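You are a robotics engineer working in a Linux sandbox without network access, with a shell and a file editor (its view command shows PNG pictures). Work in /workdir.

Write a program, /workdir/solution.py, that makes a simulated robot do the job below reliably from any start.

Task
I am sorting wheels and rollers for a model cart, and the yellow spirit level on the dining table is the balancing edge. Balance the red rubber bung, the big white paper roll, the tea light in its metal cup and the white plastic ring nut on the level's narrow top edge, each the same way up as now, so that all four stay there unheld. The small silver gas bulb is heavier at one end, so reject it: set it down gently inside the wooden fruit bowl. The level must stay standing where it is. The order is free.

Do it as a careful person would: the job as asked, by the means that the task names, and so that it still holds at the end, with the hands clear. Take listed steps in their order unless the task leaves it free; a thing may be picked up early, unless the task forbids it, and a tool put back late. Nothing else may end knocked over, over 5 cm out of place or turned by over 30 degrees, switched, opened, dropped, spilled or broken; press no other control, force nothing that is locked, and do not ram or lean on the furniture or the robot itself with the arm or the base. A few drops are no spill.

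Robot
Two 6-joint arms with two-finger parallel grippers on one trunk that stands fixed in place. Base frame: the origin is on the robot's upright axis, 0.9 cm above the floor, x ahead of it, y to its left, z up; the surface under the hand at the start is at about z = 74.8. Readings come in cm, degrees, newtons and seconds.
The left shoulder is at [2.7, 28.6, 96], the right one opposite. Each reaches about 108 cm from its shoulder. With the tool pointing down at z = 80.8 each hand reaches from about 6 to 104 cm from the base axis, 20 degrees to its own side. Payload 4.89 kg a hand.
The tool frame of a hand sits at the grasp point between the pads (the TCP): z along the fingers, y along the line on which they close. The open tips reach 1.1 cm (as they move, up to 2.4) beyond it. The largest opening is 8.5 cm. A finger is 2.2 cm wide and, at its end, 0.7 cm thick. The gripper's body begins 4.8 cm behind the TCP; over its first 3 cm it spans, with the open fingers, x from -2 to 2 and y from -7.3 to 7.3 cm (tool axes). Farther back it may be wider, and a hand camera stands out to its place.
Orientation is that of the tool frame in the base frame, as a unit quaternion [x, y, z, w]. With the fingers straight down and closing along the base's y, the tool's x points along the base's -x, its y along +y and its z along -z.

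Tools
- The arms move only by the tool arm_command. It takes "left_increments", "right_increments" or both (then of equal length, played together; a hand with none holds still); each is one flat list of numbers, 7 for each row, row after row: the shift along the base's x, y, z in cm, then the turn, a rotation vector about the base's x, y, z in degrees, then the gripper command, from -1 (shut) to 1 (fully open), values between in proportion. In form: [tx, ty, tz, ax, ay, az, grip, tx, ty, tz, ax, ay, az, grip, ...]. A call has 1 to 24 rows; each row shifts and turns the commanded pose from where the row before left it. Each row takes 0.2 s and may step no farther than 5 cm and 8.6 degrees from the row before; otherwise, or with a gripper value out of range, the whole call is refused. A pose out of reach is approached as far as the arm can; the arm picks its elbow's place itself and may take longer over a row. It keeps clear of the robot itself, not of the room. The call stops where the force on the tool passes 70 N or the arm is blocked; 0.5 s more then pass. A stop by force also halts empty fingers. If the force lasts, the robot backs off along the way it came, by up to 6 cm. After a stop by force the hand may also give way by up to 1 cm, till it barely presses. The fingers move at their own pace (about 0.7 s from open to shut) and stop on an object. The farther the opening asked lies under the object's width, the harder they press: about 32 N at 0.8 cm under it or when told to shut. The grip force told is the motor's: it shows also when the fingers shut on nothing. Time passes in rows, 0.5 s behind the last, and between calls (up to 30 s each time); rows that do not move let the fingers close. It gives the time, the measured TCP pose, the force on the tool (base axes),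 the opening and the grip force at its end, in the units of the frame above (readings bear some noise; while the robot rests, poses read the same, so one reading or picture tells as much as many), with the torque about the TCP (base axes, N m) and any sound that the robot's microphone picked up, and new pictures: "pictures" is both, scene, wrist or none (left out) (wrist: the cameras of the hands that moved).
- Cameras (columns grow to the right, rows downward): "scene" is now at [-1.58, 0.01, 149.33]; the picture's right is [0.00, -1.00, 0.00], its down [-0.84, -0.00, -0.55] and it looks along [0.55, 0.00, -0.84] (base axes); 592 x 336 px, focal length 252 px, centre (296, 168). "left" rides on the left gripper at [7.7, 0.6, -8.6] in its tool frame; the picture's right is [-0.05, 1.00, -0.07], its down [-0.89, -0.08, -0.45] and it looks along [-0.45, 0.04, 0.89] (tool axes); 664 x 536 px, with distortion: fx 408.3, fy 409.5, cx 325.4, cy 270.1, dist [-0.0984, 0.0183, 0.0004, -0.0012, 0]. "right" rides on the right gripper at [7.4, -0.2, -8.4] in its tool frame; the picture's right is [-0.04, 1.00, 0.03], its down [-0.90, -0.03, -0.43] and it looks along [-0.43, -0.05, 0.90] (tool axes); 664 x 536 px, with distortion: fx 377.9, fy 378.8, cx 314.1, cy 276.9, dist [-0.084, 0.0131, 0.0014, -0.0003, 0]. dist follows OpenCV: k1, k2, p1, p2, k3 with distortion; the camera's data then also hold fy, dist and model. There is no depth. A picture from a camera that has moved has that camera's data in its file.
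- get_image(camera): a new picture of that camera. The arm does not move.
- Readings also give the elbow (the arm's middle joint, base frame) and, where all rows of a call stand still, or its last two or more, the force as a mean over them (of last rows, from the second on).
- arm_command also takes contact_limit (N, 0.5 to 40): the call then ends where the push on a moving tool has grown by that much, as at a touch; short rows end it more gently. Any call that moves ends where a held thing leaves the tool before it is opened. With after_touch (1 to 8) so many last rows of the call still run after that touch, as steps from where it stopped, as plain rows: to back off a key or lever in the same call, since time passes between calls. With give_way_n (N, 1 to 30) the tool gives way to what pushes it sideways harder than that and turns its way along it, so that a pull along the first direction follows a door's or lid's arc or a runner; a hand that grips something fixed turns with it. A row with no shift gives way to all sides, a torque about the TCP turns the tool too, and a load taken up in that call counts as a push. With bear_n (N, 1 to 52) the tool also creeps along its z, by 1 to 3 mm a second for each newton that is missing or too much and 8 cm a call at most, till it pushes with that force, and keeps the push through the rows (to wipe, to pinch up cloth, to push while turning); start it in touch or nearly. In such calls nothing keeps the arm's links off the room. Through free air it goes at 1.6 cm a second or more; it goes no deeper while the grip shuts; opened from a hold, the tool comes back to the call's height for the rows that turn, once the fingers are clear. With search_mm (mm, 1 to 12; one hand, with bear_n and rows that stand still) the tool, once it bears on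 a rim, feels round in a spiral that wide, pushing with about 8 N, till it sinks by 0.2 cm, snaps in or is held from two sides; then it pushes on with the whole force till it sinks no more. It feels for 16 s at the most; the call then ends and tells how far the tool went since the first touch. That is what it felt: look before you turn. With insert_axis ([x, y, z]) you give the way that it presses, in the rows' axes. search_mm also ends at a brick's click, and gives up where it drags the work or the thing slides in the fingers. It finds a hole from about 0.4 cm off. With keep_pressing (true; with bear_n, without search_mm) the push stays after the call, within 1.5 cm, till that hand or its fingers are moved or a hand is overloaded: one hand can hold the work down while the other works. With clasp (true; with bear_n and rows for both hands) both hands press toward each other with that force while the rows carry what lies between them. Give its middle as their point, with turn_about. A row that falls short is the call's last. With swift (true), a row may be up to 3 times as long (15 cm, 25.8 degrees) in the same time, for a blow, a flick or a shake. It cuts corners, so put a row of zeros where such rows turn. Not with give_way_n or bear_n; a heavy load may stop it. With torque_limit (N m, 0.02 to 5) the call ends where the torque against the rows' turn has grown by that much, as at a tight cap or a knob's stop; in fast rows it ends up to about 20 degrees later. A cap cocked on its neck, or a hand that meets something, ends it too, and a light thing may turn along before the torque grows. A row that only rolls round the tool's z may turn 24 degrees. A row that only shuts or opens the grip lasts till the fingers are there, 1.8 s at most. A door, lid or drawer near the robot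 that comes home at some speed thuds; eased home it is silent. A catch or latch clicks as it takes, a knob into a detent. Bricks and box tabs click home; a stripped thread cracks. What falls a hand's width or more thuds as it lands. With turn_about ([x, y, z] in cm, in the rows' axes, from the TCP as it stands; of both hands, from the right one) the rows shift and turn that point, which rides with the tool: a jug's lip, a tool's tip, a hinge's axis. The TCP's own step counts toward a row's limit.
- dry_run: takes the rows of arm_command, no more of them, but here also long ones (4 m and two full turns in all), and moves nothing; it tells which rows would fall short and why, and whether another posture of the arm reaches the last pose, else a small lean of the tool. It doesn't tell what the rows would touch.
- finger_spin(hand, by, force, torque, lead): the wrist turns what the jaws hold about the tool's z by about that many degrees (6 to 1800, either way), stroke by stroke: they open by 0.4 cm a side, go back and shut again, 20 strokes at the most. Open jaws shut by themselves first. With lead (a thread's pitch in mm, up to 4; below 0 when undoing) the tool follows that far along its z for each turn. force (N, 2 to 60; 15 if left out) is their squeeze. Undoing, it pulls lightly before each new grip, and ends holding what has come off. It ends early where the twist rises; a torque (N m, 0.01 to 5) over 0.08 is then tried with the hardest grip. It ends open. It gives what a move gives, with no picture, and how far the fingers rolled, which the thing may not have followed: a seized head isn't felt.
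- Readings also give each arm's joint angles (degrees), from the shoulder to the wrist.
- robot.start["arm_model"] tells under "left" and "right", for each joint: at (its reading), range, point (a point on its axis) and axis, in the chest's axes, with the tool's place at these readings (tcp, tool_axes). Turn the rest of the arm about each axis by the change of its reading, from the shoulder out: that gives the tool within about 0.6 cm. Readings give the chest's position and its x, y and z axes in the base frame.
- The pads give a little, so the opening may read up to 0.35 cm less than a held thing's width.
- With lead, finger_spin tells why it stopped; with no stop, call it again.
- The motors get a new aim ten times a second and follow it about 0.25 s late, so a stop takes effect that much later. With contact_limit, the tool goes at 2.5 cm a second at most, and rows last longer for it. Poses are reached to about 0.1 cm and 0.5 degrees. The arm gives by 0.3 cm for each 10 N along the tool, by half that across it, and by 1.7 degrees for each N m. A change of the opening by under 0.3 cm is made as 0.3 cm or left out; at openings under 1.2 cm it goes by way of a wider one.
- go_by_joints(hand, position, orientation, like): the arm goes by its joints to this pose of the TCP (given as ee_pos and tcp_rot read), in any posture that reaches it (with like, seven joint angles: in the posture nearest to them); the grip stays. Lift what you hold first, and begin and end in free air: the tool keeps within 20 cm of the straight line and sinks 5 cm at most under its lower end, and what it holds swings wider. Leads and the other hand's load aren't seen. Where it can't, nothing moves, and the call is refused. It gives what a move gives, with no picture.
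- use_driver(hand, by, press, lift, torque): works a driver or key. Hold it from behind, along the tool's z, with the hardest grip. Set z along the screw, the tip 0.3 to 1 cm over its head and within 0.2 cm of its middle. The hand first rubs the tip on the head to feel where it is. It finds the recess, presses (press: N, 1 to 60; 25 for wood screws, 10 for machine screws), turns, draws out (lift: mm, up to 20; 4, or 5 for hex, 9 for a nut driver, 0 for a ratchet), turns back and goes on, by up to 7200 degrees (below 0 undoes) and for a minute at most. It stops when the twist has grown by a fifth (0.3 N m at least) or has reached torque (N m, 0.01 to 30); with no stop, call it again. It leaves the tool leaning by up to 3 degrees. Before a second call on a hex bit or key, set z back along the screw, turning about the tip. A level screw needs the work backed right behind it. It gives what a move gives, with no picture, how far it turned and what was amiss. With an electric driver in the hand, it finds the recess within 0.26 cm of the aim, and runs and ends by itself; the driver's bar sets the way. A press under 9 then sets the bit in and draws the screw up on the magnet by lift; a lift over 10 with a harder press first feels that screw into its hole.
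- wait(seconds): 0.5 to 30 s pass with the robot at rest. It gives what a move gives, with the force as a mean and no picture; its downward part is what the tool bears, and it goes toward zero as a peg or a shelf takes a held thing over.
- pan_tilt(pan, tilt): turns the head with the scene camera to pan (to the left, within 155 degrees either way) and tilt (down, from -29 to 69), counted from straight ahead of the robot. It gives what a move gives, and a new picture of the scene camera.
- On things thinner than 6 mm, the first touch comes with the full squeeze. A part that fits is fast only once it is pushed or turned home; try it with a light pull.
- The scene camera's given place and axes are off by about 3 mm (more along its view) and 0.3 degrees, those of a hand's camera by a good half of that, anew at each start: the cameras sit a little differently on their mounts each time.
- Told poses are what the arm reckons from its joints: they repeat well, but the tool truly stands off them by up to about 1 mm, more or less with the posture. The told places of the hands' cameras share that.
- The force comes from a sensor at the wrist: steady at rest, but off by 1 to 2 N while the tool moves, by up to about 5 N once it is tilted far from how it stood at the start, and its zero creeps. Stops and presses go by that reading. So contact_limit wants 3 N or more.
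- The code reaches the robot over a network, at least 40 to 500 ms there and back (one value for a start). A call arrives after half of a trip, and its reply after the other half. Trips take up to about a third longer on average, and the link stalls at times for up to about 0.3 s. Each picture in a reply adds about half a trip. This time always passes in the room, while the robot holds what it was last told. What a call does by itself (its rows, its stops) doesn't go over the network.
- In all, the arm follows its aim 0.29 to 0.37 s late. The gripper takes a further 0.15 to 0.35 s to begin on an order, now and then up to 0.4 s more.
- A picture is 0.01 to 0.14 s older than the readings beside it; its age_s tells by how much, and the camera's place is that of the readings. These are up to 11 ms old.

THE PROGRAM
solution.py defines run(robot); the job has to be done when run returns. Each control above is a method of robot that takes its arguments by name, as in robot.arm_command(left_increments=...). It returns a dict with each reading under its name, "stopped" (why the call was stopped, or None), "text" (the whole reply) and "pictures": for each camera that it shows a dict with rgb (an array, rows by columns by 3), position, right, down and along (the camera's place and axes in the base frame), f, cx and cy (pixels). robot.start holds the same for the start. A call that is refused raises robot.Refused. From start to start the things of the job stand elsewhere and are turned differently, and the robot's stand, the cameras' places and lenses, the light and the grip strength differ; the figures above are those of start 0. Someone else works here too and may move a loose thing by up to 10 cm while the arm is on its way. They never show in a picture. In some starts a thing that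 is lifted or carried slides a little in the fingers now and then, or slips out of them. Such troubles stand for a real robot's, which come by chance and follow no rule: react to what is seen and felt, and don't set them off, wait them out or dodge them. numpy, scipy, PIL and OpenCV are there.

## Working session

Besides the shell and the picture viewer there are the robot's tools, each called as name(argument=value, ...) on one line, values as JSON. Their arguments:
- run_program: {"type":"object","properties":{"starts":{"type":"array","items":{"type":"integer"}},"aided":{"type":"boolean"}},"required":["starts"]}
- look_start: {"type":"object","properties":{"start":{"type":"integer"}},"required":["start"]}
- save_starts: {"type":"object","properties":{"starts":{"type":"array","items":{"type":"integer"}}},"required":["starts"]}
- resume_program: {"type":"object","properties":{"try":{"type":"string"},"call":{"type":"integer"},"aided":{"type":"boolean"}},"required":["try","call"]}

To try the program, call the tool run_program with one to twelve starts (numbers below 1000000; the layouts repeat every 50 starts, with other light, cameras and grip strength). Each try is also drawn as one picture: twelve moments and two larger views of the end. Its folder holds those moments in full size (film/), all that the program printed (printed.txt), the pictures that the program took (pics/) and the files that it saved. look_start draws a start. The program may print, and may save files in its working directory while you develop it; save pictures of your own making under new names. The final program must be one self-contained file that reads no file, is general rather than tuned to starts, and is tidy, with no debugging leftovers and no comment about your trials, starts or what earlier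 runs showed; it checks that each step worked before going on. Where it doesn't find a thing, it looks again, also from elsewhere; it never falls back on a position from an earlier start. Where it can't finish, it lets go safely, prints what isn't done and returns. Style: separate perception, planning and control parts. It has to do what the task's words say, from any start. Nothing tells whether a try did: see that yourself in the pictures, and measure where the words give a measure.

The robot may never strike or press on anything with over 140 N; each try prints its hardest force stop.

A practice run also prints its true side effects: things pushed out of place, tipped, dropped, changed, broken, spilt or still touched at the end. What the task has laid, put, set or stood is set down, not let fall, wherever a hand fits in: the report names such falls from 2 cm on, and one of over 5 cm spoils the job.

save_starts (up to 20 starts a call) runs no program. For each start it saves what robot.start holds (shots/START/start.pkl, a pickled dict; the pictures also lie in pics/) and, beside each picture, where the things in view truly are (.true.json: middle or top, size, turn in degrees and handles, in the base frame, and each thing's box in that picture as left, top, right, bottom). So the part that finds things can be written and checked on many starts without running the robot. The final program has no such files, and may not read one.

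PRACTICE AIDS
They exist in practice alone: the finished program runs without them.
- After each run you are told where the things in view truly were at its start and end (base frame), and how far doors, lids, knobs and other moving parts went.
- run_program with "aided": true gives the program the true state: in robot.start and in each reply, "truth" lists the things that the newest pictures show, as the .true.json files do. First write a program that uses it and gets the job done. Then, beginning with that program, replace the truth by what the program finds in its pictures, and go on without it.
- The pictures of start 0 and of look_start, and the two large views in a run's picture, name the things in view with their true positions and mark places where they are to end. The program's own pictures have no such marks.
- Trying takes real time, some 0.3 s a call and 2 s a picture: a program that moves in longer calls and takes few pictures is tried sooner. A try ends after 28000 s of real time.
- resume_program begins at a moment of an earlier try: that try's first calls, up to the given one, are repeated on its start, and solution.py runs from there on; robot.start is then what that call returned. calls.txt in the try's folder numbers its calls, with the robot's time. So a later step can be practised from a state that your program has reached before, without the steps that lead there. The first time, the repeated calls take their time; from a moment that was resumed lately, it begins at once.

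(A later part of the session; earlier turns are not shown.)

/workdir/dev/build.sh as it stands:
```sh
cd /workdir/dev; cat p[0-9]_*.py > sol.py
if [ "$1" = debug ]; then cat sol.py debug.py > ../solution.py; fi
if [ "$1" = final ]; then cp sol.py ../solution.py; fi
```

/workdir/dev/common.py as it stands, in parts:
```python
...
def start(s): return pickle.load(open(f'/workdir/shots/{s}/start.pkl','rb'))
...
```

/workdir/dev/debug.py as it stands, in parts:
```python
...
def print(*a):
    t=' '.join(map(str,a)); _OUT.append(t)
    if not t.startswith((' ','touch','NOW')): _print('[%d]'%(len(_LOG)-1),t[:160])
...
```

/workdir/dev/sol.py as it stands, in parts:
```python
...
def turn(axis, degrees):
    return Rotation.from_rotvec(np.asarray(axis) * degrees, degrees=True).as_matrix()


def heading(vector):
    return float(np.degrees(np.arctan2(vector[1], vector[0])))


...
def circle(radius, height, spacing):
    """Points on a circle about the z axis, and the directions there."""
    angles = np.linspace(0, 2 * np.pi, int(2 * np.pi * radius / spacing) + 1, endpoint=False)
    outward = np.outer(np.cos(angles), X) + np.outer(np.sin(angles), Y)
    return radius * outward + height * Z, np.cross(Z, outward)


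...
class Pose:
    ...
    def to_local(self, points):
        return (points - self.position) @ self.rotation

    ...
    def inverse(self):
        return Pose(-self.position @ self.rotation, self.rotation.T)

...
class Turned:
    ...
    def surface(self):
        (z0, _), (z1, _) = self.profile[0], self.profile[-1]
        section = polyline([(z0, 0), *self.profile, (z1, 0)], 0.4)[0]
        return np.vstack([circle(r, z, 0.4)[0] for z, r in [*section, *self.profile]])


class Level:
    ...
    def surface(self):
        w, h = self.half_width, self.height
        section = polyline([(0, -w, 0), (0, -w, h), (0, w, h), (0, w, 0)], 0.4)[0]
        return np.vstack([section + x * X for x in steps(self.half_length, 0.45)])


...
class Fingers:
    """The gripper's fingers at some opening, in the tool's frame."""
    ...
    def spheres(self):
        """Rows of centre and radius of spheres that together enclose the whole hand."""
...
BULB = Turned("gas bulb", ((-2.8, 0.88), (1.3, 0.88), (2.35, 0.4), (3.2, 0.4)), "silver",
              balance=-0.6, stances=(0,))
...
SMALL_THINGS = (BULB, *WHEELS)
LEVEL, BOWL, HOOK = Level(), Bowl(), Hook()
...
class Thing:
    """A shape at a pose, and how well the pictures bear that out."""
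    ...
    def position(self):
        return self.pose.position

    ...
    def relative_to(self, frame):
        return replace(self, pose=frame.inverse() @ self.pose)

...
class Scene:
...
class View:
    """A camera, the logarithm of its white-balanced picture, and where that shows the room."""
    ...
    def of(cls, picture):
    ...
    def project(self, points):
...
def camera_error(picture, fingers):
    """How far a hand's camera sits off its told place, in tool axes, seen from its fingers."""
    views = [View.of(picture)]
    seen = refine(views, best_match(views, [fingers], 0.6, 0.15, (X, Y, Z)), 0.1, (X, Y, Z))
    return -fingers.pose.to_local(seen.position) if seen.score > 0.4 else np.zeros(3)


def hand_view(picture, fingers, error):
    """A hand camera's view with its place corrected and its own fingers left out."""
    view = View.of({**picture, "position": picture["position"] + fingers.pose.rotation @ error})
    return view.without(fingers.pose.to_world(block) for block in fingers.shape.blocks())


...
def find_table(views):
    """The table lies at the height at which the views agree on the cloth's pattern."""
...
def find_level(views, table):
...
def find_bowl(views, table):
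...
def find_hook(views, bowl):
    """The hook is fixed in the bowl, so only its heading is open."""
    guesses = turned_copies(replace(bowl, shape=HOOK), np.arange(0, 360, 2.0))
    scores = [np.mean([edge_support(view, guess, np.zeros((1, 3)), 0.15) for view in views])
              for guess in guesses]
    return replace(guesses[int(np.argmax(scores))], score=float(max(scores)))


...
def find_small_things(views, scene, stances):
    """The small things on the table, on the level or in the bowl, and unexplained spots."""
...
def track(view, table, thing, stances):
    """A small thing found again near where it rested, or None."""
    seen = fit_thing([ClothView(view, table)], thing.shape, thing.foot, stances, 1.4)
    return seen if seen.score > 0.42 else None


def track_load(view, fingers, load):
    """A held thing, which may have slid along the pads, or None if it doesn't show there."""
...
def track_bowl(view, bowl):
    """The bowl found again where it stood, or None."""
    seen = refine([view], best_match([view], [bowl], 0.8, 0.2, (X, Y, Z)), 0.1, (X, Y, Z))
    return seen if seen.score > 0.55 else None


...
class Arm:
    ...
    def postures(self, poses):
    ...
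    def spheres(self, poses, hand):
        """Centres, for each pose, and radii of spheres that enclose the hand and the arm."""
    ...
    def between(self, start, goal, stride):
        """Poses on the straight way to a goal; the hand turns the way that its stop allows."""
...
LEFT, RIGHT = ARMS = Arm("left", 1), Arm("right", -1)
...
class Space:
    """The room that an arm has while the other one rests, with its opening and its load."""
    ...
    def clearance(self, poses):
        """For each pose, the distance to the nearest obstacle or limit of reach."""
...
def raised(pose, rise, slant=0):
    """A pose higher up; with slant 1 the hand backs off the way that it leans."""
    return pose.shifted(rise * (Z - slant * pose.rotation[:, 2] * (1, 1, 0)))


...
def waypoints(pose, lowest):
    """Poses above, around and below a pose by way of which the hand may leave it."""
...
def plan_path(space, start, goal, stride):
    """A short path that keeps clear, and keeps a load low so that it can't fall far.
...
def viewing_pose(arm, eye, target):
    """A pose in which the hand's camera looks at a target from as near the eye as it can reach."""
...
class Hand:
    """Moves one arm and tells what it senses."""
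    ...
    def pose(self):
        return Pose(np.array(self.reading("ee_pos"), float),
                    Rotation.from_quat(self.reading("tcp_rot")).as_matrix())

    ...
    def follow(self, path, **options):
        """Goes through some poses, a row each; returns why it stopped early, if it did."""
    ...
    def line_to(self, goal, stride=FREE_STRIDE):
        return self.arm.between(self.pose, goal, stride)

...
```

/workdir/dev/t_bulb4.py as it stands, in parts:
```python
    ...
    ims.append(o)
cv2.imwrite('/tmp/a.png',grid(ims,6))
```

```bash
cd /workdir/dev; sh build.sh final; cat > t_44.py <<'E'
import json, glob, numpy as np, cv2, pickle
from PIL import Image
from sol import *
R='../runs/020_start44/pics/'
def load(n):
    d=json.load(open(R+n+'.json')); d['rgb']=np.array(Image.open(R+n+'.png').convert('RGB')); d['position']=np.array(d['position']); return d
L=pickle.load(open('../runs/021_start44/log.pkl','rb'))
def cam(p): return Pose(np.array(p['position'],float),np.array([p['right'],p['down'],p['along']],float).T)
mount={}
for h in('left','right'):
    d=L[0]; tool=Pose(np.array(d[h+'_ee_pos']),Rotation.from_quat(d[h+'_tcp_rot']).as_matrix())
    mount[h]=tool.inverse()@cam(d['pictures'][h])
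def tool(n):
    t=cam(load(n))@mount[n[4:]].inverse(); return Pose(t.position,Rotation.from_matrix(t.rotation).as_matrix())
names='039_right 041_right 044_right 046_right 050_left 052_left 055_left 058_left'.split()
err={h:np.median([camera_error(load(n),Thing(Fingers(8.5),tool(n))) for n in names if h in n],axis=0) for h in mount}
def view(n,w=8.5): return hand_view(load(n),Thing(Fingers(w),tool(n)),err[n[4:]])
views=[view(n) for n in names]
table=find_table(views); level=find_level(views,table); bowl=find_bowl(views,table)
bv=[view('062_left'),view('064_left')]
hook=find_hook(bv,bowl)
print('bowl',bowl.position,bowl.scale,'hook',heading(hook.pose.rotation[:,0]),hook.score)
scene=Scene(table,{LEVEL:level,BOWL:bowl,HOOK:hook},[])
found,scene.clutter[:]=find_small_things(views+bv,scene,{s:s.stances for s in SMALL_THINGS})
scene.things.update(found)
for n,w in(('067_left',4.2),('070_left',4.2),('078_left',1.7),('082_left',1.7),('089_left',3.1)):
    b=track_bowl(view(n,w),bowl); t=tool(n)
    print(n,t.position.round(2),'yaw',LEFT.postures([t]).yaw.round(),'z',t.rotation[:,2].round(2),b and (b.position-bowl.position).round(2))
b=track(view('070_left',4.2),table,found[BULB],(0,))
ld=b.relative_to(raised(tool('078_left'),-1.2))
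def show(space,path):
    for p in path:
        c,r=space.arm.spheres([p],space.hand)
        out=[]
        for t in (hook,bowl):
            d,j=cKDTree(t.surface()).query(c[0]); i=np.argmin(d-r)
            out.append('%s %.1f sphere %d %s at z %.0f'%(t.shape.name,(d-r)[i],i,p.to_local(c[0][i]).round(),t.surface()[j[i]][2]-table.height))
        print(p.position.round(1),LEFT.postures([p]).yaw.round(),*out,sep=' | ')
print('approach'); sp=Space(scene,LEFT,8.5); show(sp,plan_path(sp,tool('064_left'),tool('067_left'),3.5))
print('descent'); sp=Space(scene,LEFT,4.2); show(sp,LEFT.between(tool('067_left'),tool('078_left'),2))
print('carry'); sp=Space(scene,LEFT,1.7,ld); show(sp,plan_path(sp,tool('078_left'),tool('082_left'),2.0))
print('lower'); show(sp,[raised(tool('082_left'),-k,1) for k in range(0,12,2)])
E
python3 t_44.py
```

```text
bowl [66.45  42.075 74.9  ] 0.9972426470588235 hook -64.0 0.7063786387443542
067_left [64.37 16.93 88.73] yaw [-56.] z [-0.1   0.15 -0.98] None
070_left [63.11 17.52 80.55] yaw [-49.] z [-0.11  0.13 -0.98] None
078_left [63.22 17.4  78.91] yaw [-49.] z [-0.11  0.13 -0.99] None
082_left [61.07 42.61 90.81] yaw [161.] z [ 0.16 -0.06 -0.98] [0.07 0.2  0.02]
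089_left [61.32 42.84 91.  ] yaw [161.] z [ 0.16 -0.06 -0.98] [0.1  0.2  0.02]
approach
[ 64.7  45.  122.7] | [-3.] | banana hook 11.1 sphere 9 [-1. -5.  1.] at z 36 | fruit bowl 36.1 sphere 0 [-1.  5.  1.] at z 10
[ 62.5  42.9 122.7] | [-3.] | banana hook 11.4 sphere 0 [-1.  5.  1.] at z 36 | fruit bowl 36.6 sphere 1 [1. 5. 1.] at z 10
[ 62.1  40.7 120.1] | [-8.] | banana hook 8.4 sphere 0 [-1.  5.  1.] at z 36 | fruit bowl 34.0 sphere 10 [ 1. -5.  1.] at z 10
[ 61.8  38.4 117.6] | [-12.] | banana hook 5.8 sphere 0 [-1.  5.  1.] at z 36 | fruit bowl 31.3 sphere 9 [-1. -5.  1.] at z 10
[ 61.4  36.2 115.1] | [-17.] | banana hook 4.4 sphere 0 [-1.  5.  1.] at z 36 | fruit bowl 28.6 sphere 9 [-1. -5.  1.] at z 10
[ 61.   33.9 112.5] | [-22.] | banana hook 4.0 sphere 2 [ 0.  5. -0.] at z 36 | fruit bowl 26.2 sphere 9 [-1. -5.  1.] at z 10
[ 60.7  31.7 110. ] | [-27.] | banana hook 4.5 sphere 2 [-0.  5. -0.] at z 35 | fruit bowl 24.0 sphere 9 [-1. -5.  1.] at z 10
[ 60.3  29.4 107.4] | [-32.] | banana hook 4.4 sphere 5 [ 0.  5. -5.] at z 35 | fruit bowl 21.1 sphere 0 [-1.  5.  1.] at z 10
[ 59.9  27.2 104.9] | [-37.] | banana hook 5.4 sphere 5 [ 0.  5. -5.] at z 33 | fruit bowl 18.5 sphere 0 [-1.  5.  1.] at z 10
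[ 59.6  24.9 102.4] | [-42.] | banana hook 6.6 sphere 5 [-0.  5. -5.] at z 31 | fruit bowl 16.1 sphere 0 [-1.  5.  1.] at z 10
[59.2 22.7 99.8] | [-47.] | banana hook 7.9 sphere 5 [ 0.  5. -5.] at z 29 | fruit bowl 14.2 sphere 1 [1. 5. 1.] at z 10
[58.9 20.4 97.3] | [-52.] | banana hook 9.8 sphere 5 [-0.  5. -5.] at z 26 | fruit bowl 12.8 sphere 1 [1. 5. 1.] at z 10
[58.5 18.2 94.7] | [-56.] | banana hook 11.9 sphere 5 [-0.  5. -5.] at z 24 | fruit bowl 12.4 sphere 1 [1. 5. 1.] at z 10
[60.5 17.8 92.7] | [-56.] | banana hook 11.1 sphere 5 [-0.  5. -5.] at z 21 | fruit bowl 11.1 sphere 1 [1. 5. 1.] at z 10
[62.4 17.3 90.7] | [-56.] | banana hook 9.6 sphere 35 [ 16.   3. -23.] at z 35 | fruit bowl 10.3 sphere 1 [1. 5. 1.] at z 10
[64.4 16.9 88.7] | [-56.] | banana hook 7.8 sphere 35 [ 16.   3. -23.] at z 35 | fruit bowl 9.9 sphere 1 [1. 5. 1.] at z 9
descent
[64.1 17.  86.8] | [-55.] | banana hook 7.3 sphere 35 [ 16.   3. -23.] at z 34 | fruit bowl 9.5 sphere 2 [-0.  3.  1.] at z 8
[63.9 17.1 84.8] | [-54.] | banana hook 7.0 sphere 35 [ 16.   4. -23.] at z 33 | fruit bowl 8.9 sphere 2 [-0.  3.  1.] at z 8
[63.7 17.2 82.8] | [-52.] | banana hook 6.8 sphere 35 [ 16.   4. -23.] at z 32 | fruit bowl 8.5 sphere 2 [0. 3. 1.] at z 6
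[63.5 17.3 80.9] | [-51.] | banana hook 6.9 sphere 35 [ 16.   5. -23.] at z 31 | fruit bowl 8.0 sphere 5 [ 0.  3. -4.] at z 8
[63.2 17.4 78.9] | [-49.] | banana hook 7.1 sphere 35 [ 16.   5. -23.] at z 30 | fruit bowl 7.4 sphere 6 [-0.  5. -6.] at z 8
carry
[62.5 18.  78.9] | [-41.] | banana hook 7.3 sphere 75 [ 15.   7. -23.] at z 31 | fruit bowl 6.6 sphere 6 [ 0.  5. -7.] at z 8
[61.7 18.6 78.9] | [-34.] | banana hook 7.6 sphere 75 [ 14.   9. -23.] at z 31 | fruit bowl 5.6 sphere 6 [ 0.  5. -7.] at z 8
[61.  19.3 78.9] | [-26.] | banana hook 8.0 sphere 75 [ 13.  10. -24.] at z 32 | fruit bowl 4.7 sphere 6 [-0.  5. -7.] at z 8
[60.2 19.9 78.9] | [-18.] | banana hook 8.2 sphere 75 [ 12.  12. -24.] at z 32 | fruit bowl 4.0 sphere 6 [ 0.  5. -7.] at z 8
[59.5 20.5 78.9] | [-11.] | banana hook 8.2 sphere 75 [ 10.  13. -24.] at z 32 | fruit bowl 3.4 sphere 6 [-0.  5. -7.] at z 9
[58.7 21.1 78.9] | [-3.] | banana hook 8.5 sphere 75 [  9.  14. -24.] at z 32 | fruit bowl 3.1 sphere 6 [-0.  5. -7.] at z 9
[58.  21.7 78.9] | [5.] | banana hook 8.7 sphere 68 [ -0.  -0. -24.] at z 27 | fruit bowl 3.0 sphere 6 [-0.  5. -7.] at z 9
[57.2 22.3 78.9] | [12.] | banana hook 8.4 sphere 68 [ -0.   0. -24.] at z 27 | fruit bowl 3.2 sphere 6 [-0.  5. -7.] at z 9
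[56.5 22.9 78.9] | [20.] | banana hook 8.3 sphere 68 [  0.   0. -24.] at z 28 | fruit bowl 3.5 sphere 6 [-0.  5. -7.] at z 9
[55.7 23.6 78.9] | [28.] | banana hook 8.5 sphere 68 [  0.  -0. -24.] at z 28 | fruit bowl 3.1 sphere 27 [ -4.   0. -11.] at z 10
[55.  24.2 78.9] | [36.] | banana hook 8.8 sphere 68 [  0.   0. -24.] at z 28 | fruit bowl 2.5 sphere 27 [ -4.   0. -10.] at z 10
[54.2 24.8 78.9] | [43.] | banana hook 9.4 sphere 68 [ -0.   0. -24.] at z 28 | fruit bowl 2.1 sphere 27 [ -5.   0. -10.] at z 10
[53.5 25.4 78.9] | [51.] | banana hook 10.2 sphere 68 [  0.   0. -24.] at z 30 | fruit bowl 1.9 sphere 27 [ -4.   0. -11.] at z 10
[52.7 26.  78.9] | [59.] | banana hook 11.1 sphere 68 [ -0.  -0. -24.] at z 30 | fruit bowl 2.0 sphere 27 [ -5.   0. -11.] at z 10
[52.  26.6 78.9] | [67.] | banana hook 12.0 sphere 68 [  0.   0. -24.] at z 31 | fruit bowl 2.3 sphere 27 [ -5.   0. -11.] at z 10
[51.2 27.3 78.9] | [75.] | banana hook 12.8 sphere 68 [ -0.   0. -24.] at z 32 | fruit bowl 2.8 sphere 27 [ -4.   0. -10.] at z 10
[50.5 27.9 78.9] | [82.] | banana hook 13.5 sphere 68 [ -0.  -0. -24.] at z 32 | fruit bowl 3.3 sphere 15 [ 0. -5. -7.] at z 9
[49.7 28.5 78.9] | [90.] | banana hook 14.3 sphere 68 [ -0.  -0. -24.] at z 31 | fruit bowl 2.9 sphere 15 [ 0. -5. -7.] at z 9
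[49.  29.1 78.9] | [98.] | banana hook 15.0 sphere 15 [ 0. -5. -7.] at z 8 | fruit bowl 2.7 sphere 15 [ 0. -5. -7.] at z 9
[48.2 29.7 78.9] | [106.] | banana hook 15.6 sphere 15 [-0. -5. -7.] at z 7 | fruit bowl 2.7 sphere 15 [-0. -5. -7.] at z 9
[47.5 30.3 78.9] | [114.] | banana hook 16.5 sphere 15 [ 0. -5. -7.] at z 6 | fruit bowl 3.0 sphere 15 [ 0. -5. -7.] at z 9
[46.7 30.9 78.9] | [122.] | banana hook 17.5 sphere 15 [ 0. -5. -7.] at z 5 | fruit bowl 3.5 sphere 15 [ 0. -5. -7.] at z 9
[46.  31.6 78.9] | [130.] | banana hook 18.5 sphere 15 [-0. -5. -7.] at z 5 | fruit bowl 4.2 sphere 15 [-0. -5. -7.] at z 8
[45.2 32.2 78.9] | [138.] | banana hook 19.0 sphere 25 [  8.  -0. -10.] at z 14 | fruit bowl 5.0 sphere 15 [ 0. -5. -7.] at z 8
[44.5 32.8 78.9] | [145.] | banana hook 19.0 sphere 25 [  8.  -0. -10.] at z 13 | fruit bowl 6.1 sphere 15 [-0. -5. -7.] at z 8
[43.8 33.4 78.9] | [153.] | banana hook 19.1 sphere 25 [  8.  -0. -10.] at z 13 | fruit bowl 7.2 sphere 15 [-0. -5. -7.] at z 8
[43.  34.  78.9] | [161.] | banana hook 19.3 sphere 25 [  8.  -0. -10.] at z 13 | fruit bowl 7.0 sphere 25 [  8.  -0. -10.] at z 10
[43.  34.  80.9] | [161.] | banana hook 19.6 sphere 25 [  8.  -0. -10.] at z 15 | fruit bowl 8.2 sphere 25 [  8.  -0. -10.] at z 10
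[43.  34.  82.9] | [161.] | banana hook 19.8 sphere 25 [  8.  -0. -10.] at z 16 | fruit bowl 8.8 sphere 37 [ 2. -1.  2.] at z 5
[43.  34.  84.9] | [161.] | banana hook 19.9 sphere 25 [  8.  -0. -10.] at z 23 | fruit bowl 9.1 sphere 37 [ 2. -1.  2.] at z 7
[43.  34.  86.8] | [161.] | banana hook 19.2 sphere 25 [  8.  -0. -10.] at z 31 | fruit bowl 9.4 sphere 37 [ 2. -1.  2.] at z 8
[43.  34.  88.8] | [161.] | banana hook 18.6 sphere 25 [  8.  -0. -10.] at z 31 | fruit bowl 10.1 sphere 37 [ 2. -1.  2.] at z 8
[43.  34.  90.8] | [161.] | banana hook 18.1 sphere 25 [  8.  -0. -10.] at z 31 | fruit bowl 10.9 sphere 37 [ 2. -1.  2.] at z 10
[44.6 34.8 90.8] | [161.] | banana hook 16.4 sphere 25 [  8.  -0. -10.] at z 31 | fruit bowl 9.3 sphere 37 [ 2. -1.  2.] at z 10
[46.3 35.6 90.8] | [161.] | banana hook 14.6 sphere 25 [  8.   0. -10.] at z 31 | fruit bowl 7.7 sphere 37 [ 2. -1.  2.] at z 10
[47.9 36.4 90.8] | [161.] | banana hook 12.9 sphere 25 [  8.   0. -10.] at z 31 | fruit bowl 6.1 sphere 29 [ 2. -0.  3.] at z 10
[49.6 37.1 90.8] | [161.] | banana hook 11.1 sphere 25 [  8.  -0. -10.] at z 31 | fruit bowl 4.5 sphere 29 [ 2. -0.  3.] at z 10
[51.2 37.9 90.8] | [161.] | banana hook 9.4 sphere 25 [  8.   0. -10.] at z 31 | fruit bowl 3.3 sphere 29 [ 2. -0.  3.] at z 10
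[52.9 38.7 90.8] | [161.] | banana hook 7.8 sphere 25 [  8.   0. -10.] at z 31 | fruit bowl 2.8 sphere 29 [ 2. -0.  3.] at z 10
[54.5 39.5 90.8] | [161.] | banana hook 6.2 sphere 25 [  8.   0. -10.] at z 31 | fruit bowl 2.8 sphere 41 [-0. -0.  3.] at z 10
[56.1 40.3 90.8] | [161.] | banana hook 4.7 sphere 25 [  8.  -0. -10.] at z 31 | fruit bowl 2.9 sphere 31 [-2. -0.  2.] at z 10
[57.8 41.  90.8] | [161.] | banana hook 3.4 sphere 25 [  8.  -0. -10.] at z 32 | fruit bowl 3.3 sphere 31 [-2. -0.  2.] at z 10
[59.4 41.8 90.8] | [161.] | banana hook 2.5 sphere 25 [  8.   0. -10.] at z 32 | fruit bowl 3.8 sphere 28 [-4.  0.  2.] at z 10
[61.1 42.6 90.8] | [161.] | banana hook 2.1 sphere 25 [  8.   0. -10.] at z 32 | fruit bowl 4.5 sphere 28 [-4.  0.  2.] at z 10
lower
[61.1 42.6 90.8] | [161.] | banana hook 2.1 sphere 25 [  8.   0. -10.] at z 32 | fruit bowl 4.5 sphere 28 [-4.  0.  2.] at z 10
[61.4 42.5 88.8] | [161.] | banana hook 2.4 sphere 19 [  0.  -0. -15.] at z 31 | fruit bowl 3.4 sphere 28 [-4.  0.  2.] at z 10
[61.7 42.4 86.8] | [161.] | banana hook 2.0 sphere 68 [ -0.  -0. -24.] at z 34 | fruit bowl 3.3 sphere 28 [-4.  0.  2.] at z 10
[62.  42.2 84.8] | [161.] | banana hook 1.6 sphere 68 [ -0.  -0. -24.] at z 34 | fruit bowl 3.9 sphere 28 [-4.  0.  2.] at z 9
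[62.4 42.1 82.8] | [161.] | banana hook 1.3 sphere 68 [ -0.  -0. -24.] at z 31 | fruit bowl 3.8 sphere 5 [-0.  2. -3.] at z 10
[62.7 42.  80.8] | [161.] | banana hook 1.2 sphere 68 [ -0.  -0. -24.] at z 31 | fruit bowl 2.6 sphere 6 [-0.  5. -7.] at z 10
```

```bash
cat > /workdir/solution.py <<'E'
def run(robot):
    print(robot.start["left_ee_pos"], robot.start["left_tcp_rot"], robot.start["left_force"], robot.start["left_joint angles"])
    r = robot.get_image(camera="scene")
    print([(t["centre"], t["yaw"], t["tilt"]) for t in r["truth"] if t["name"] == "fruit bowl" and "centre" in t])
E
```

```text
(no output)
```

resume_program(try="020_start44", call=61, aided=true)

```text
start 44: the program ran to its end; ended at 130 s after 1 calls; force stops 0; side effects: gas bulb is still touched; picture: runs/022_start44/film.png
truly, at the start (base frame, cm): rubber bung middle [42.6, 19.7, 76.3], turned 156.0 degrees; spirit level middle [70.1, -10.9, 77.5], turned -90.0 degrees; new tag roll middle [51.9, -2.9, 77.1], turned -71.0 degrees; tea light middle [47.3, -19.3, 75.6], turned -53.0 degrees; tap back nut middle [77.7, -38.5, 75.5], turned -89.0 degrees; gas bulb middle [63.3, 17.3, 75.8], turned 40.0 degrees; fruit bowl top [66.5, 42.2, 76.1], turned -63.0 degrees; fruit bowl middle [66.5, 42.2, 93.2], turned -63.0 degrees; comb middle [80.3, 12.2, 75.2], turned -32.0 degrees; lip balm middle [92.3, -39.2, 76.4], turned -86.0 degrees
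truly, at the end (base frame, cm): rubber bung middle [42.6, 19.7, 76.3], turned 156.0 degrees; spirit level middle [70.1, -10.9, 77.5], turned -90.0 degrees; new tag roll middle [51.9, -2.9, 77.1], turned -71.0 degrees; tea light middle [47.3, -19.3, 75.6], turned -53.0 degrees; tap back nut middle [77.7, -38.5, 75.5], turned -89.0 degrees; gas bulb middle [63.4, 17.3, 76.9], turned 41.0 degrees; fruit bowl top [66.5, 42.2, 76.1], turned -63.0 degrees; comb middle [80.3, 12.2, 75.2], turned -32.0 degrees; fruit bowl middle [66.5, 42.2, 93.2], turned -63.0 degrees
[63.21, 17.43, 78.88] [0.417, 0.905, 0.038, -0.076] [0.5, 0.1, 0.1] [13.2, 36.6, 0.0, 95.0, 123.8, 96.0, -35.9]
[([66.5, 42.2, 93.2], -63.0, 0)]
```

resume_program(try="020_start44", call=62, aided=true)

```text
start 44: the program ran to its end; ended at 136 s after 1 calls; force stops 0; side effects: gas bulb is still touched; picture: runs/023_start44/film.png
truly, at the start (base frame, cm): rubber bung middle [42.6, 19.7, 76.3], turned 156.0 degrees; spirit level middle [70.1, -10.9, 77.5], turned -90.0 degrees; new tag roll middle [51.9, -2.9, 77.1], turned -71.0 degrees; tea light middle [47.3, -19.3, 75.6], turned -53.0 degrees; tap back nut middle [77.7, -38.5, 75.5], turned -89.0 degrees; gas bulb middle [63.3, 17.3, 75.8], turned 40.0 degrees; fruit bowl top [66.5, 42.2, 76.1], turned -63.0 degrees; fruit bowl middle [66.5, 42.2, 93.2], turned -63.0 degrees; comb middle [80.3, 12.2, 75.2], turned -32.0 degrees; lip balm middle [92.3, -39.2, 76.4], turned -86.0 degrees
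truly, at the end (base frame, cm): rubber bung middle [42.6, 19.7, 76.3], turned 156.0 degrees; spirit level middle [70.1, -10.9, 77.5], turned -90.0 degrees; new tag roll middle [51.9, -2.9, 77.1], turned -71.0 degrees; tea light middle [47.3, -19.3, 75.6], turned -53.0 degrees; tap back nut middle [77.7, -38.5, 75.5], turned -89.0 degrees; gas bulb middle [45.1, 32.4, 76.8], turned -134.0 degrees; fruit bowl top [66.5, 42.2, 76.1], turned -63.0 degrees; fruit bowl middle [66.5, 42.2, 93.2], turned -63.0 degrees; comb middle [80.3, 12.2, 75.2], turned -32.0 degrees
[45.17, 32.25, 78.91] [0.925, -0.371, 0.078, 0.028] [0.5, 0.3, -0.6] [-10.2, 11.6, 0.0, 144.5, 162.0, 82.5, 126.4]
[([66.5, 42.2, 93.2], -63.0, 0)]
```

resume_program(try="020_start44", call=63, aided=true)

```text
start 44: the program ran to its end; ended at 140 s after 1 calls; force stops 0; side effects: gas bulb is still touched; picture: runs/024_start44/film.png
truly, at the start (base frame, cm): rubber bung middle [42.6, 19.7, 76.3], turned 156.0 degrees; spirit level middle [70.1, -10.9, 77.5], turned -90.0 degrees; new tag roll middle [51.9, -2.9, 77.1], turned -71.0 degrees; tea light middle [47.3, -19.3, 75.6], turned -53.0 degrees; tap back nut middle [77.7, -38.5, 75.5], turned -89.0 degrees; gas bulb middle [63.3, 17.3, 75.8], turned 40.0 degrees; fruit bowl top [66.5, 42.2, 76.1], turned -63.0 degrees; fruit bowl middle [66.5, 42.2, 93.2], turned -63.0 degrees; comb middle [80.3, 12.2, 75.2], turned -32.0 degrees; lip balm middle [92.3, -39.2, 76.4], turned -86.0 degrees
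truly, at the end (base frame, cm): rubber bung middle [42.6, 19.7, 76.3], turned 156.0 degrees; spirit level middle [70.1, -10.9, 77.5], turned -90.0 degrees; new tag roll middle [51.9, -2.9, 77.1], turned -71.0 degrees; tea light middle [47.3, -19.3, 75.6], turned -53.0 degrees; tap back nut middle [77.7, -38.5, 75.5], turned -89.0 degrees; gas bulb middle [60.9, 42.7, 88.6], turned -110.0 degrees; fruit bowl top [66.6, 42.3, 76.1], turned -63.0 degrees; fruit bowl middle [66.6, 42.3, 93.2], turned -63.0 degrees; comb middle [80.3, 12.2, 75.2], turned -32.0 degrees
[61.05, 42.61, 90.81] [0.982, -0.17, 0.086, 0.017] [0.0, 0.6, -0.5] [-17.6, 11.8, 0.0, 116.5, 136.3, 83.8, 143.3]
[([66.6, 42.3, 93.2], -63.0, 0)]
```

```bash
cd /workdir/dev; cat sol.py > ../solution.py; cat >> ../solution.py <<'E'


def run(robot):
    hand = Hand(robot, RIGHT)
    for eye in ((62, 5, 112), (78, 8, 112)):
        goal = viewing_pose(RIGHT, np.array(eye, float), np.array([64., 42, 100]))
        print(hand.follow(hand.line_to(goal)), hand.pose.position)
        hand.follow([hand.pose], pictures="both")
E
```

```text
(no output)
```

resume_program(try="020_start44", call=63, aided=true)

```text
start 44: the program ran to its end; ended at 150 s after 4 calls; force stops 0; side effects: gas bulb is still touched; picture: runs/025_start44/film.png
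truly, at the start (base frame, cm): rubber bung middle [42.6, 19.7, 76.3], turned 156.0 degrees; spirit level middle [70.1, -10.9, 77.5], turned -90.0 degrees; new tag roll middle [51.9, -2.9, 77.1], turned -71.0 degrees; tea light middle [47.3, -19.3, 75.6], turned -53.0 degrees; tap back nut middle [77.7, -38.5, 75.5], turned -89.0 degrees; gas bulb middle [63.3, 17.3, 75.8], turned 40.0 degrees; fruit bowl top [66.5, 42.2, 76.1], turned -63.0 degrees; fruit bowl middle [66.5, 42.2, 93.2], turned -63.0 degrees; comb middle [80.3, 12.2, 75.2], turned -32.0 degrees; lip balm middle [92.3, -39.2, 76.4], turned -86.0 degrees
truly, at the end (base frame, cm): rubber bung middle [42.6, 19.7, 76.3], turned 156.0 degrees; spirit level middle [70.1, -10.9, 77.5], turned -90.0 degrees; new tag roll middle [51.9, -2.9, 77.1], turned -71.0 degrees; tea light middle [47.3, -19.3, 75.6], turned -53.0 degrees; gas bulb middle [60.9, 42.7, 88.8], turned -110.0 degrees; fruit bowl top [66.5, 42.2, 76.1], turned -63.0 degrees; fruit bowl middle [66.5, 42.2, 93.2], turned -63.0 degrees; comb middle [80.3, 12.2, 75.2], turned -32.0 degrees
None [ 67.08  15.08 110.11]
None [ 70.02  18.42 109.21]
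```

```bash
cd /workdir/dev; sh build.sh final; ls ../runs/025_start44/pics; cat > t_44b.py <<'E'
import json, glob, numpy as np, cv2
from PIL import Image
from sol import *
fs=sorted(glob.glob('../runs/025_start44/pics/*_right.png'))[-2:]
tool=Pose(np.array([61.05,42.61,90.81]),Rotation.from_quat([0.982,-0.17,0.086,0.017]).as_matrix())
c,r=LEFT.spheres([tool],Fingers(1.7).spheres())
hook=Thing(HOOK,Pose(np.array([66.5,42.2,74.9]),turn(Z,-63)))
out=[]
for f in fs:
    d=json.load(open(f.replace('.png','.json'))); d['rgb']=np.array(Image.open(f).convert('RGB')); v=View.of(d)
    k=1.5
    im=cv2.resize(d['rgb'],None,fx=k,fy=k); raw=im.copy()
    for p,rr in zip(c[0],r):
        z=(p-v.eye)@v.axes[2]
        if z>5: cv2.circle(im,tuple(int(x*k) for x in v.project(p)),int(k*rr*v.focal[0]/z),(0,255,0),1)
    for p in v.project(hook.surface()): cv2.circle(im,tuple(int(x*k) for x in p),1,(255,0,255),-1)
    out.append(np.hstack([raw,im]))
Image.fromarray(np.vstack(out)).save('/tmp/a.png')
E
python3 t_44b.py
```

```text
085_right.json
085_right.png
085_scene.json
085_scene.png
087_right.json
087_right.png
087_scene.json
087_scene.png
```

View /tmp/a.png

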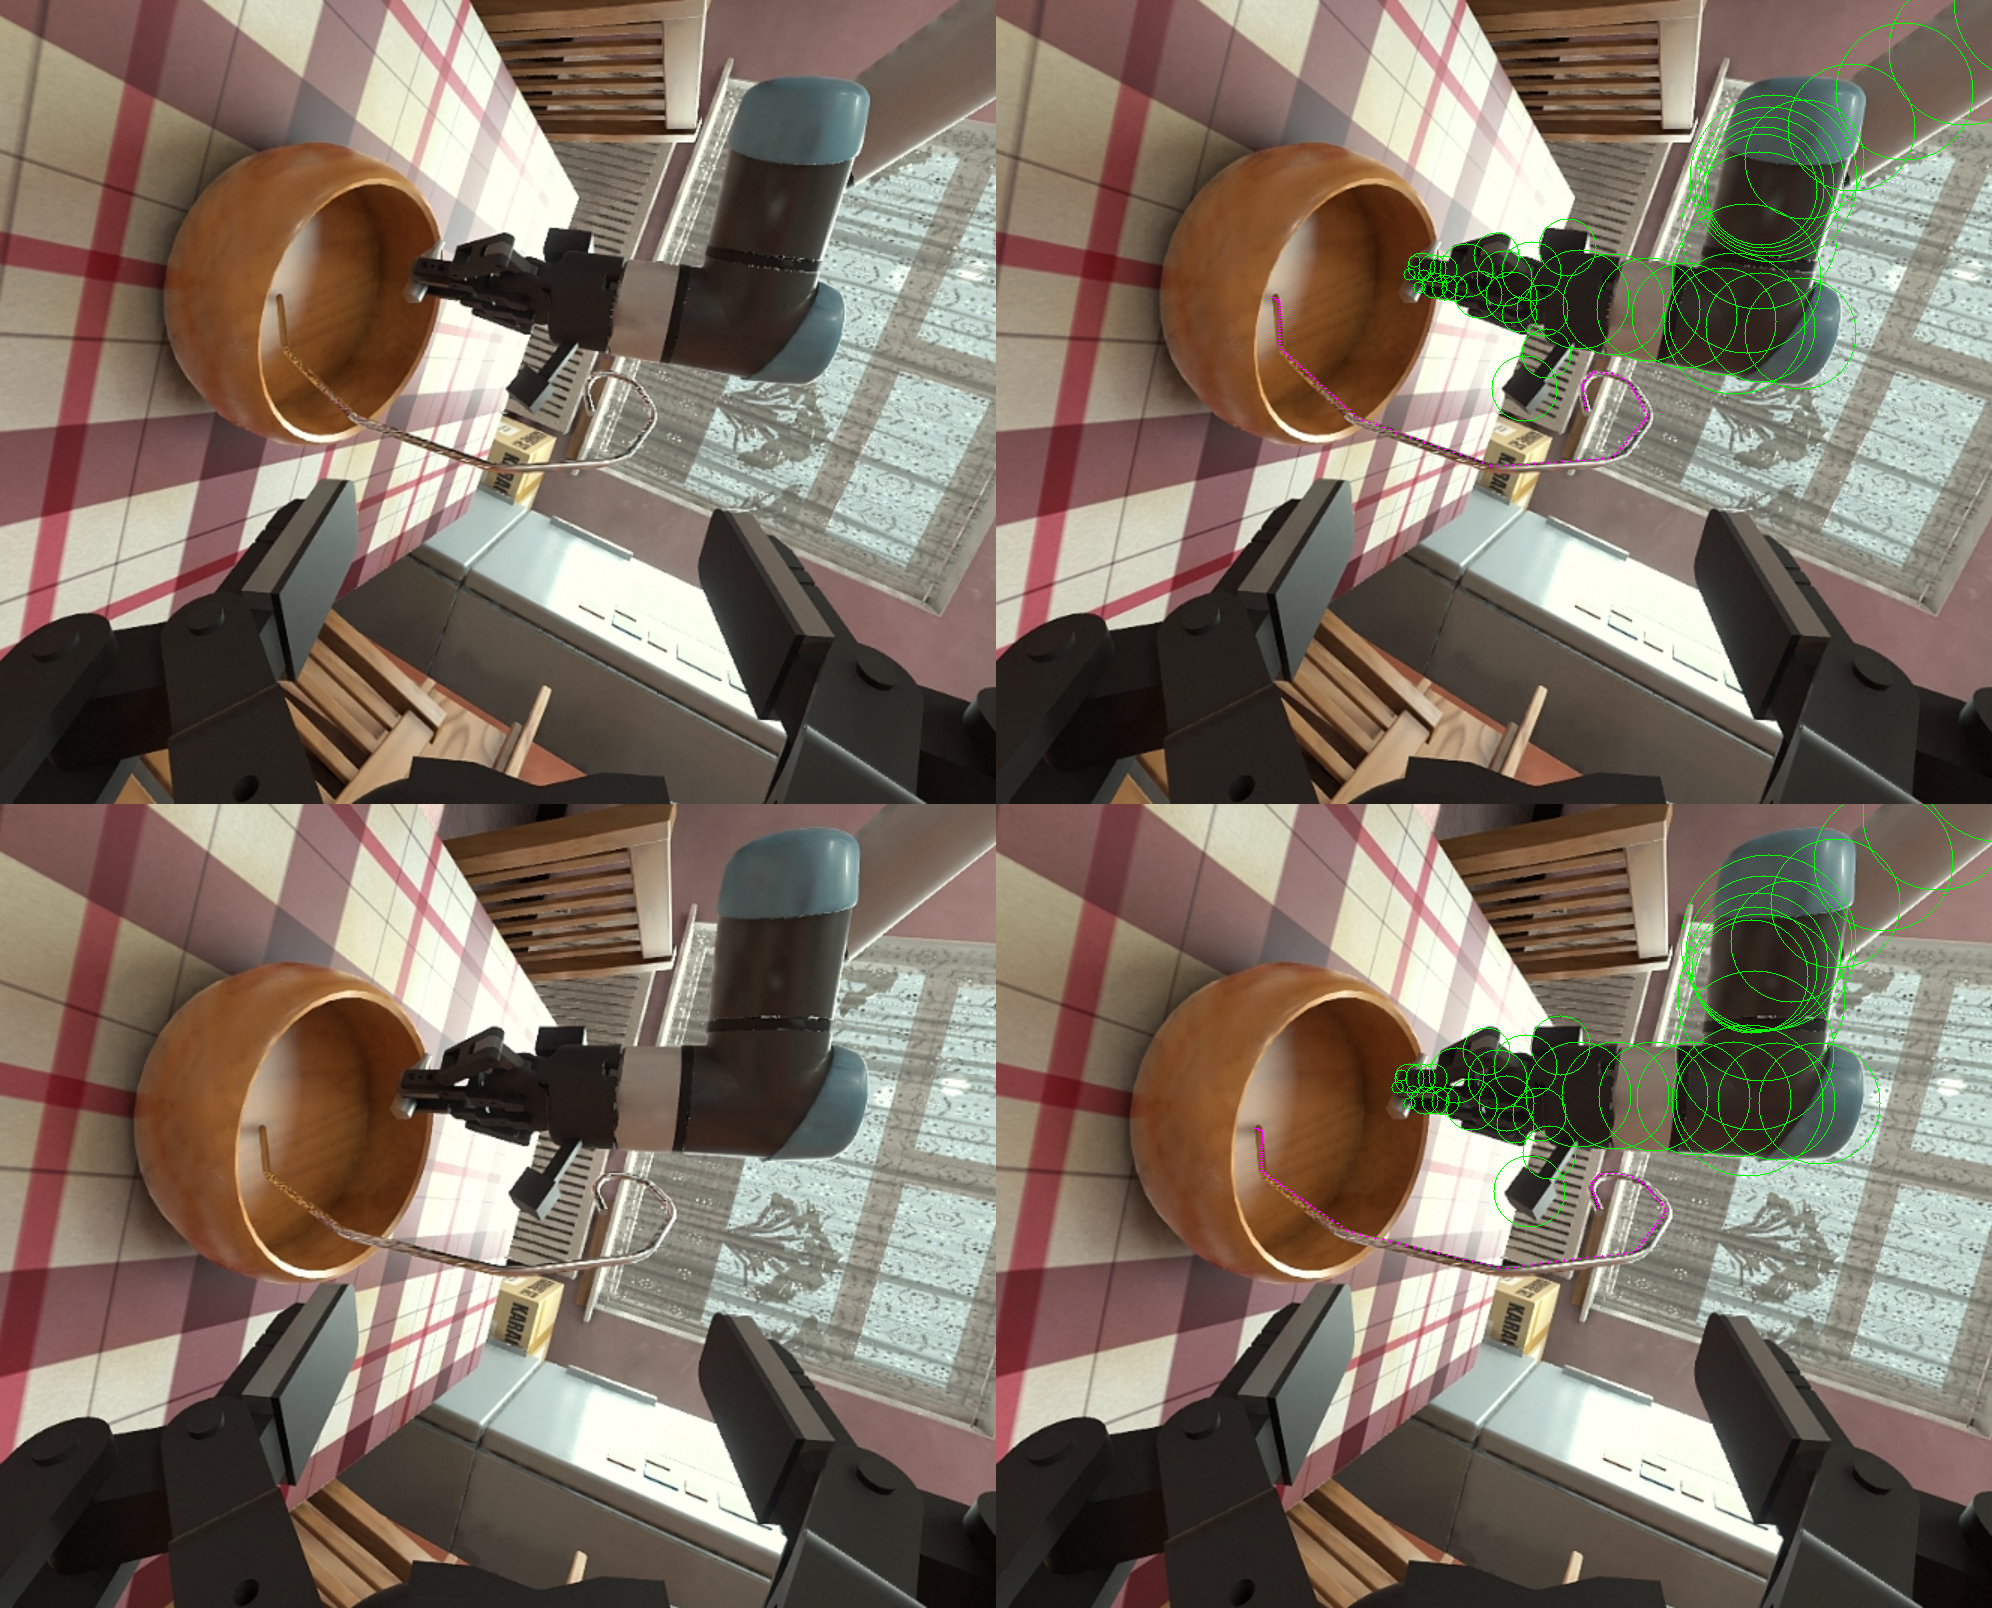

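```bash
cd /workdir/dev; sed -i '/^print(.approach.)/,$d' t_44.py; cat >> t_44.py <<'E'
seen=track_load(view('078_left',1.7),Thing(Fingers(1.7),tool('078_left')),ld); print('load',ld.position.round(2),seen and seen.position.round(2))
s2=track_load(view('082_left',1.7),Thing(Fingers(1.7),tool('082_left')),seen or ld); print('at bowl',s2 and s2.position.round(2))
sp=Space(scene,LEFT,1.7,seen or ld)
goal=tool('082_left'); start=tool('078_left')
path=plan_path(sp,start,goal,2.0); print(len(path))
corner=path[26]
for w in waypoints(goal,start.position[2])+waypoints(start,start.position[2]):
    n=len(LEFT.between(corner,w,2.0))+len(LEFT.between(w,goal,2.0))
    if n<=17:
        print(w.position.round(1),n,'coarse %.2f'%sp.clearance(LEFT.between(corner,w,1.5)+LEFT.between(w,goal,1.5)).min(),'fine %.2f'%sp.clearance(LEFT.between(corner,w,.2)+LEFT.between(w,goal,.2)).min())
E
python3 t_44.py
```

```text
bowl [66.45  42.075 74.9  ] 0.9972426470588235 hook -64.0 0.7063786387443542
067_left [64.37 16.93 88.73] yaw [-56.] z [-0.1   0.15 -0.98] None
070_left [63.11 17.52 80.55] yaw [-49.] z [-0.11  0.13 -0.98] None
078_left [63.22 17.4  78.91] yaw [-49.] z [-0.11  0.13 -0.99] None
082_left [61.07 42.61 90.81] yaw [161.] z [ 0.16 -0.06 -0.98] [0.07 0.2  0.02]
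089_left [61.32 42.84 91.  ] yaw [161.] z [ 0.16 -0.06 -0.98] [0.1  0.2  0.02]
load [-0.58 -0.04  1.86] [-0.84 -0.04  2.18]
at bowl [-0.87 -0.04  2.37]
41
[61.1 42.6 93.8] 15 coarse -1.67 fine -1.67
[60.6 42.8 93.8] 15 coarse -1.74 fine -1.74
[59.1 37.  90.8] 15 coarse -0.05 fine -0.21
[63.6 37.2 90.8] 17 coarse -1.02 fine -1.07
[66.7 40.6 90.8] 17 coarse -2.74 fine -2.74
[58.5 48.  90.8] 17 coarse -0.34 fine -0.39
[55.4 44.6 90.8] 14 coarse 0.15 fine 0.12
[55.6 40.  90.8] 14 coarse 0.35 fine 0.15
[43.  34.  90.8] 17 coarse 1.08 fine 1.08
[55.6 40.  96.8] 17 coarse -0.02 fine -0.02
[58.4 35.1 78.9] 16 coarse -2.05 fine -2.07
[53.5 45.3 78.9] 16 coarse -1.95 fine -2.10
[53.8 39.2 78.9] 15 coarse -2.06 fine -2.05
[43.  34.  78.9] 13 coarse -0.71 fine -1.12
```

```bash
cd /workdir/dev; cat t_plan.py; ls; ls ../shots | wc -l
```

```text
from common import *
from sol import *
import time,sys
N={'rubber bung':BUNG,'new tag roll':ROLL,'tea light':TEA_LIGHT,'tap back nut':NUT,'gas bulb':BULB}
def true_scene(s):
    T=truth(s); z=T['spirit level']['foot_top_z'][0]; th={}
    th[LEVEL]=Thing(LEVEL,Pose(np.r_[T['spirit level']['centre'][:2],z],turn(Z,T['spirit level']['yaw'])))
    b=T['fruit bowl_top']; th[BOWL]=Thing(BOWL,Pose(np.r_[b['top'][:2],z],np.eye(3))); th[HOOK]=Thing(HOOK,Pose(np.r_[b['top'][:2],z],turn(Z,b['yaw'])))
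    for n,sh in N.items():
        if n in T: th[sh]=Thing(sh,Pose(np.array(T[n]['centre']),turn(Z,T[n]['yaw']-90)@turn(Y,90) if sh is BULB else np.eye(3)))
    x0=min(40,min(t.position[0] for t in th.values())-8,th[BOWL].position[0]-24)
    return Scene(Table(z,0,np.array([[x0,-64,z],[130,100,z]])),th,[])
def good(): return [s for s in starts() if 'fruit bowl_top' in truth(s) and 'spirit level' in truth(s)]
def pose(d,h): return Pose(np.array(d[h+'_ee_pos']),Rotation.from_quat(d[h+'_tcp_rot']).as_matrix())
def one(sc,t,way_up):
    sh=t.shape; t0=time.time()
    try:
        pl=plan_transfer(sc,t,way_up,[])
        if pl is None: return f'| {sh.name} NOPLAN '
        t1=time.time(); g=grasp_pose(t,pl.rotation); load=t.relative_to(g); q=pl.place.tool_pose(sc,load)
        sp=Space(sc,pl.arm,8.5); a=plan_path(sp,pl.arm.rest,g.shifted(Z*LOOK_HEIGHT),4); ca=sp.clearance(a).min()
        sp=Space(sc,pl.arm,load.width(Y),load); t2=time.time(); b=plan_path(sp,raised(g,CARRY_HEIGHT),raised(q,pl.place.approach,1),2); cb=sp.clearance(b).min(); t3=time.time()
        u=sc.things[sh]=load.carried_by(q)
        sp=Space(sc,pl.arm,load.width(Y)+1.4); cc=sp.clearance(plan_path(sp,raised(q,max(pl.place.approach,u.height+2),1),pl.arm.rest,3)).min()
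        return '| %s %s c%.1f l%.0f %.1f %.1f %.1f h%.0f/%d t%.0f/%.0f '%(sh.name[-4:],pl.arm.name[0]+'E'*int(by_its_ends(load)),0,np.degrees(np.arcsin(pl.rotation[2,0])),ca,cb,cc,max(x.position[2] for x in b)-g.position[2],sum(load.carried_by(x).foot[2]>sc.table.height+2.7 for x in b),t1-t0,t3-t2)
    except Trouble as e: return f'| {sh.name} !!! {e} '
def go(s):
    sc=true_scene(s); out=f'{s}: '
    for sh in SMALL_THINGS:
        if sh in sc.things: out+=one(sc,sc.things[sh],sc.things[sh].stance)
    return out
if __name__=='__main__':
    from multiprocessing import Pool
    for o in Pool(2).imap(go,good()): print(o)
base_explore.py
build.sh
cache
chair.py
common.py
debug.py
ed.py
fg.py
geo.py
grips.py
lay.py
mont.py
old
p0_head.py
p1_models.py
p2_core.py
p3_find.py
p5_plan.py
p6_control.py
rl.py
show.py
showlog.py
slips.py
sol.py
t_44.py
t_44b.py
t_bowl.py
t_bulb.py
t_bulb2.py
t_bulb3.py
t_bulb4.py
t_bulbpics.py
t_close.py
t_diag.py
t_diag2.py
t_false.py
t_fs.py
t_height.py
t_id.py
t_load.py
t_nut.py
t_pad.py
t_pad2.py
t_plan.py
t_rank.py
t_rep.py
t_slide.py
t_survey.py
t_sv.py
t_tail.py
t_tex.py
t_tr.py
z.py
38
```

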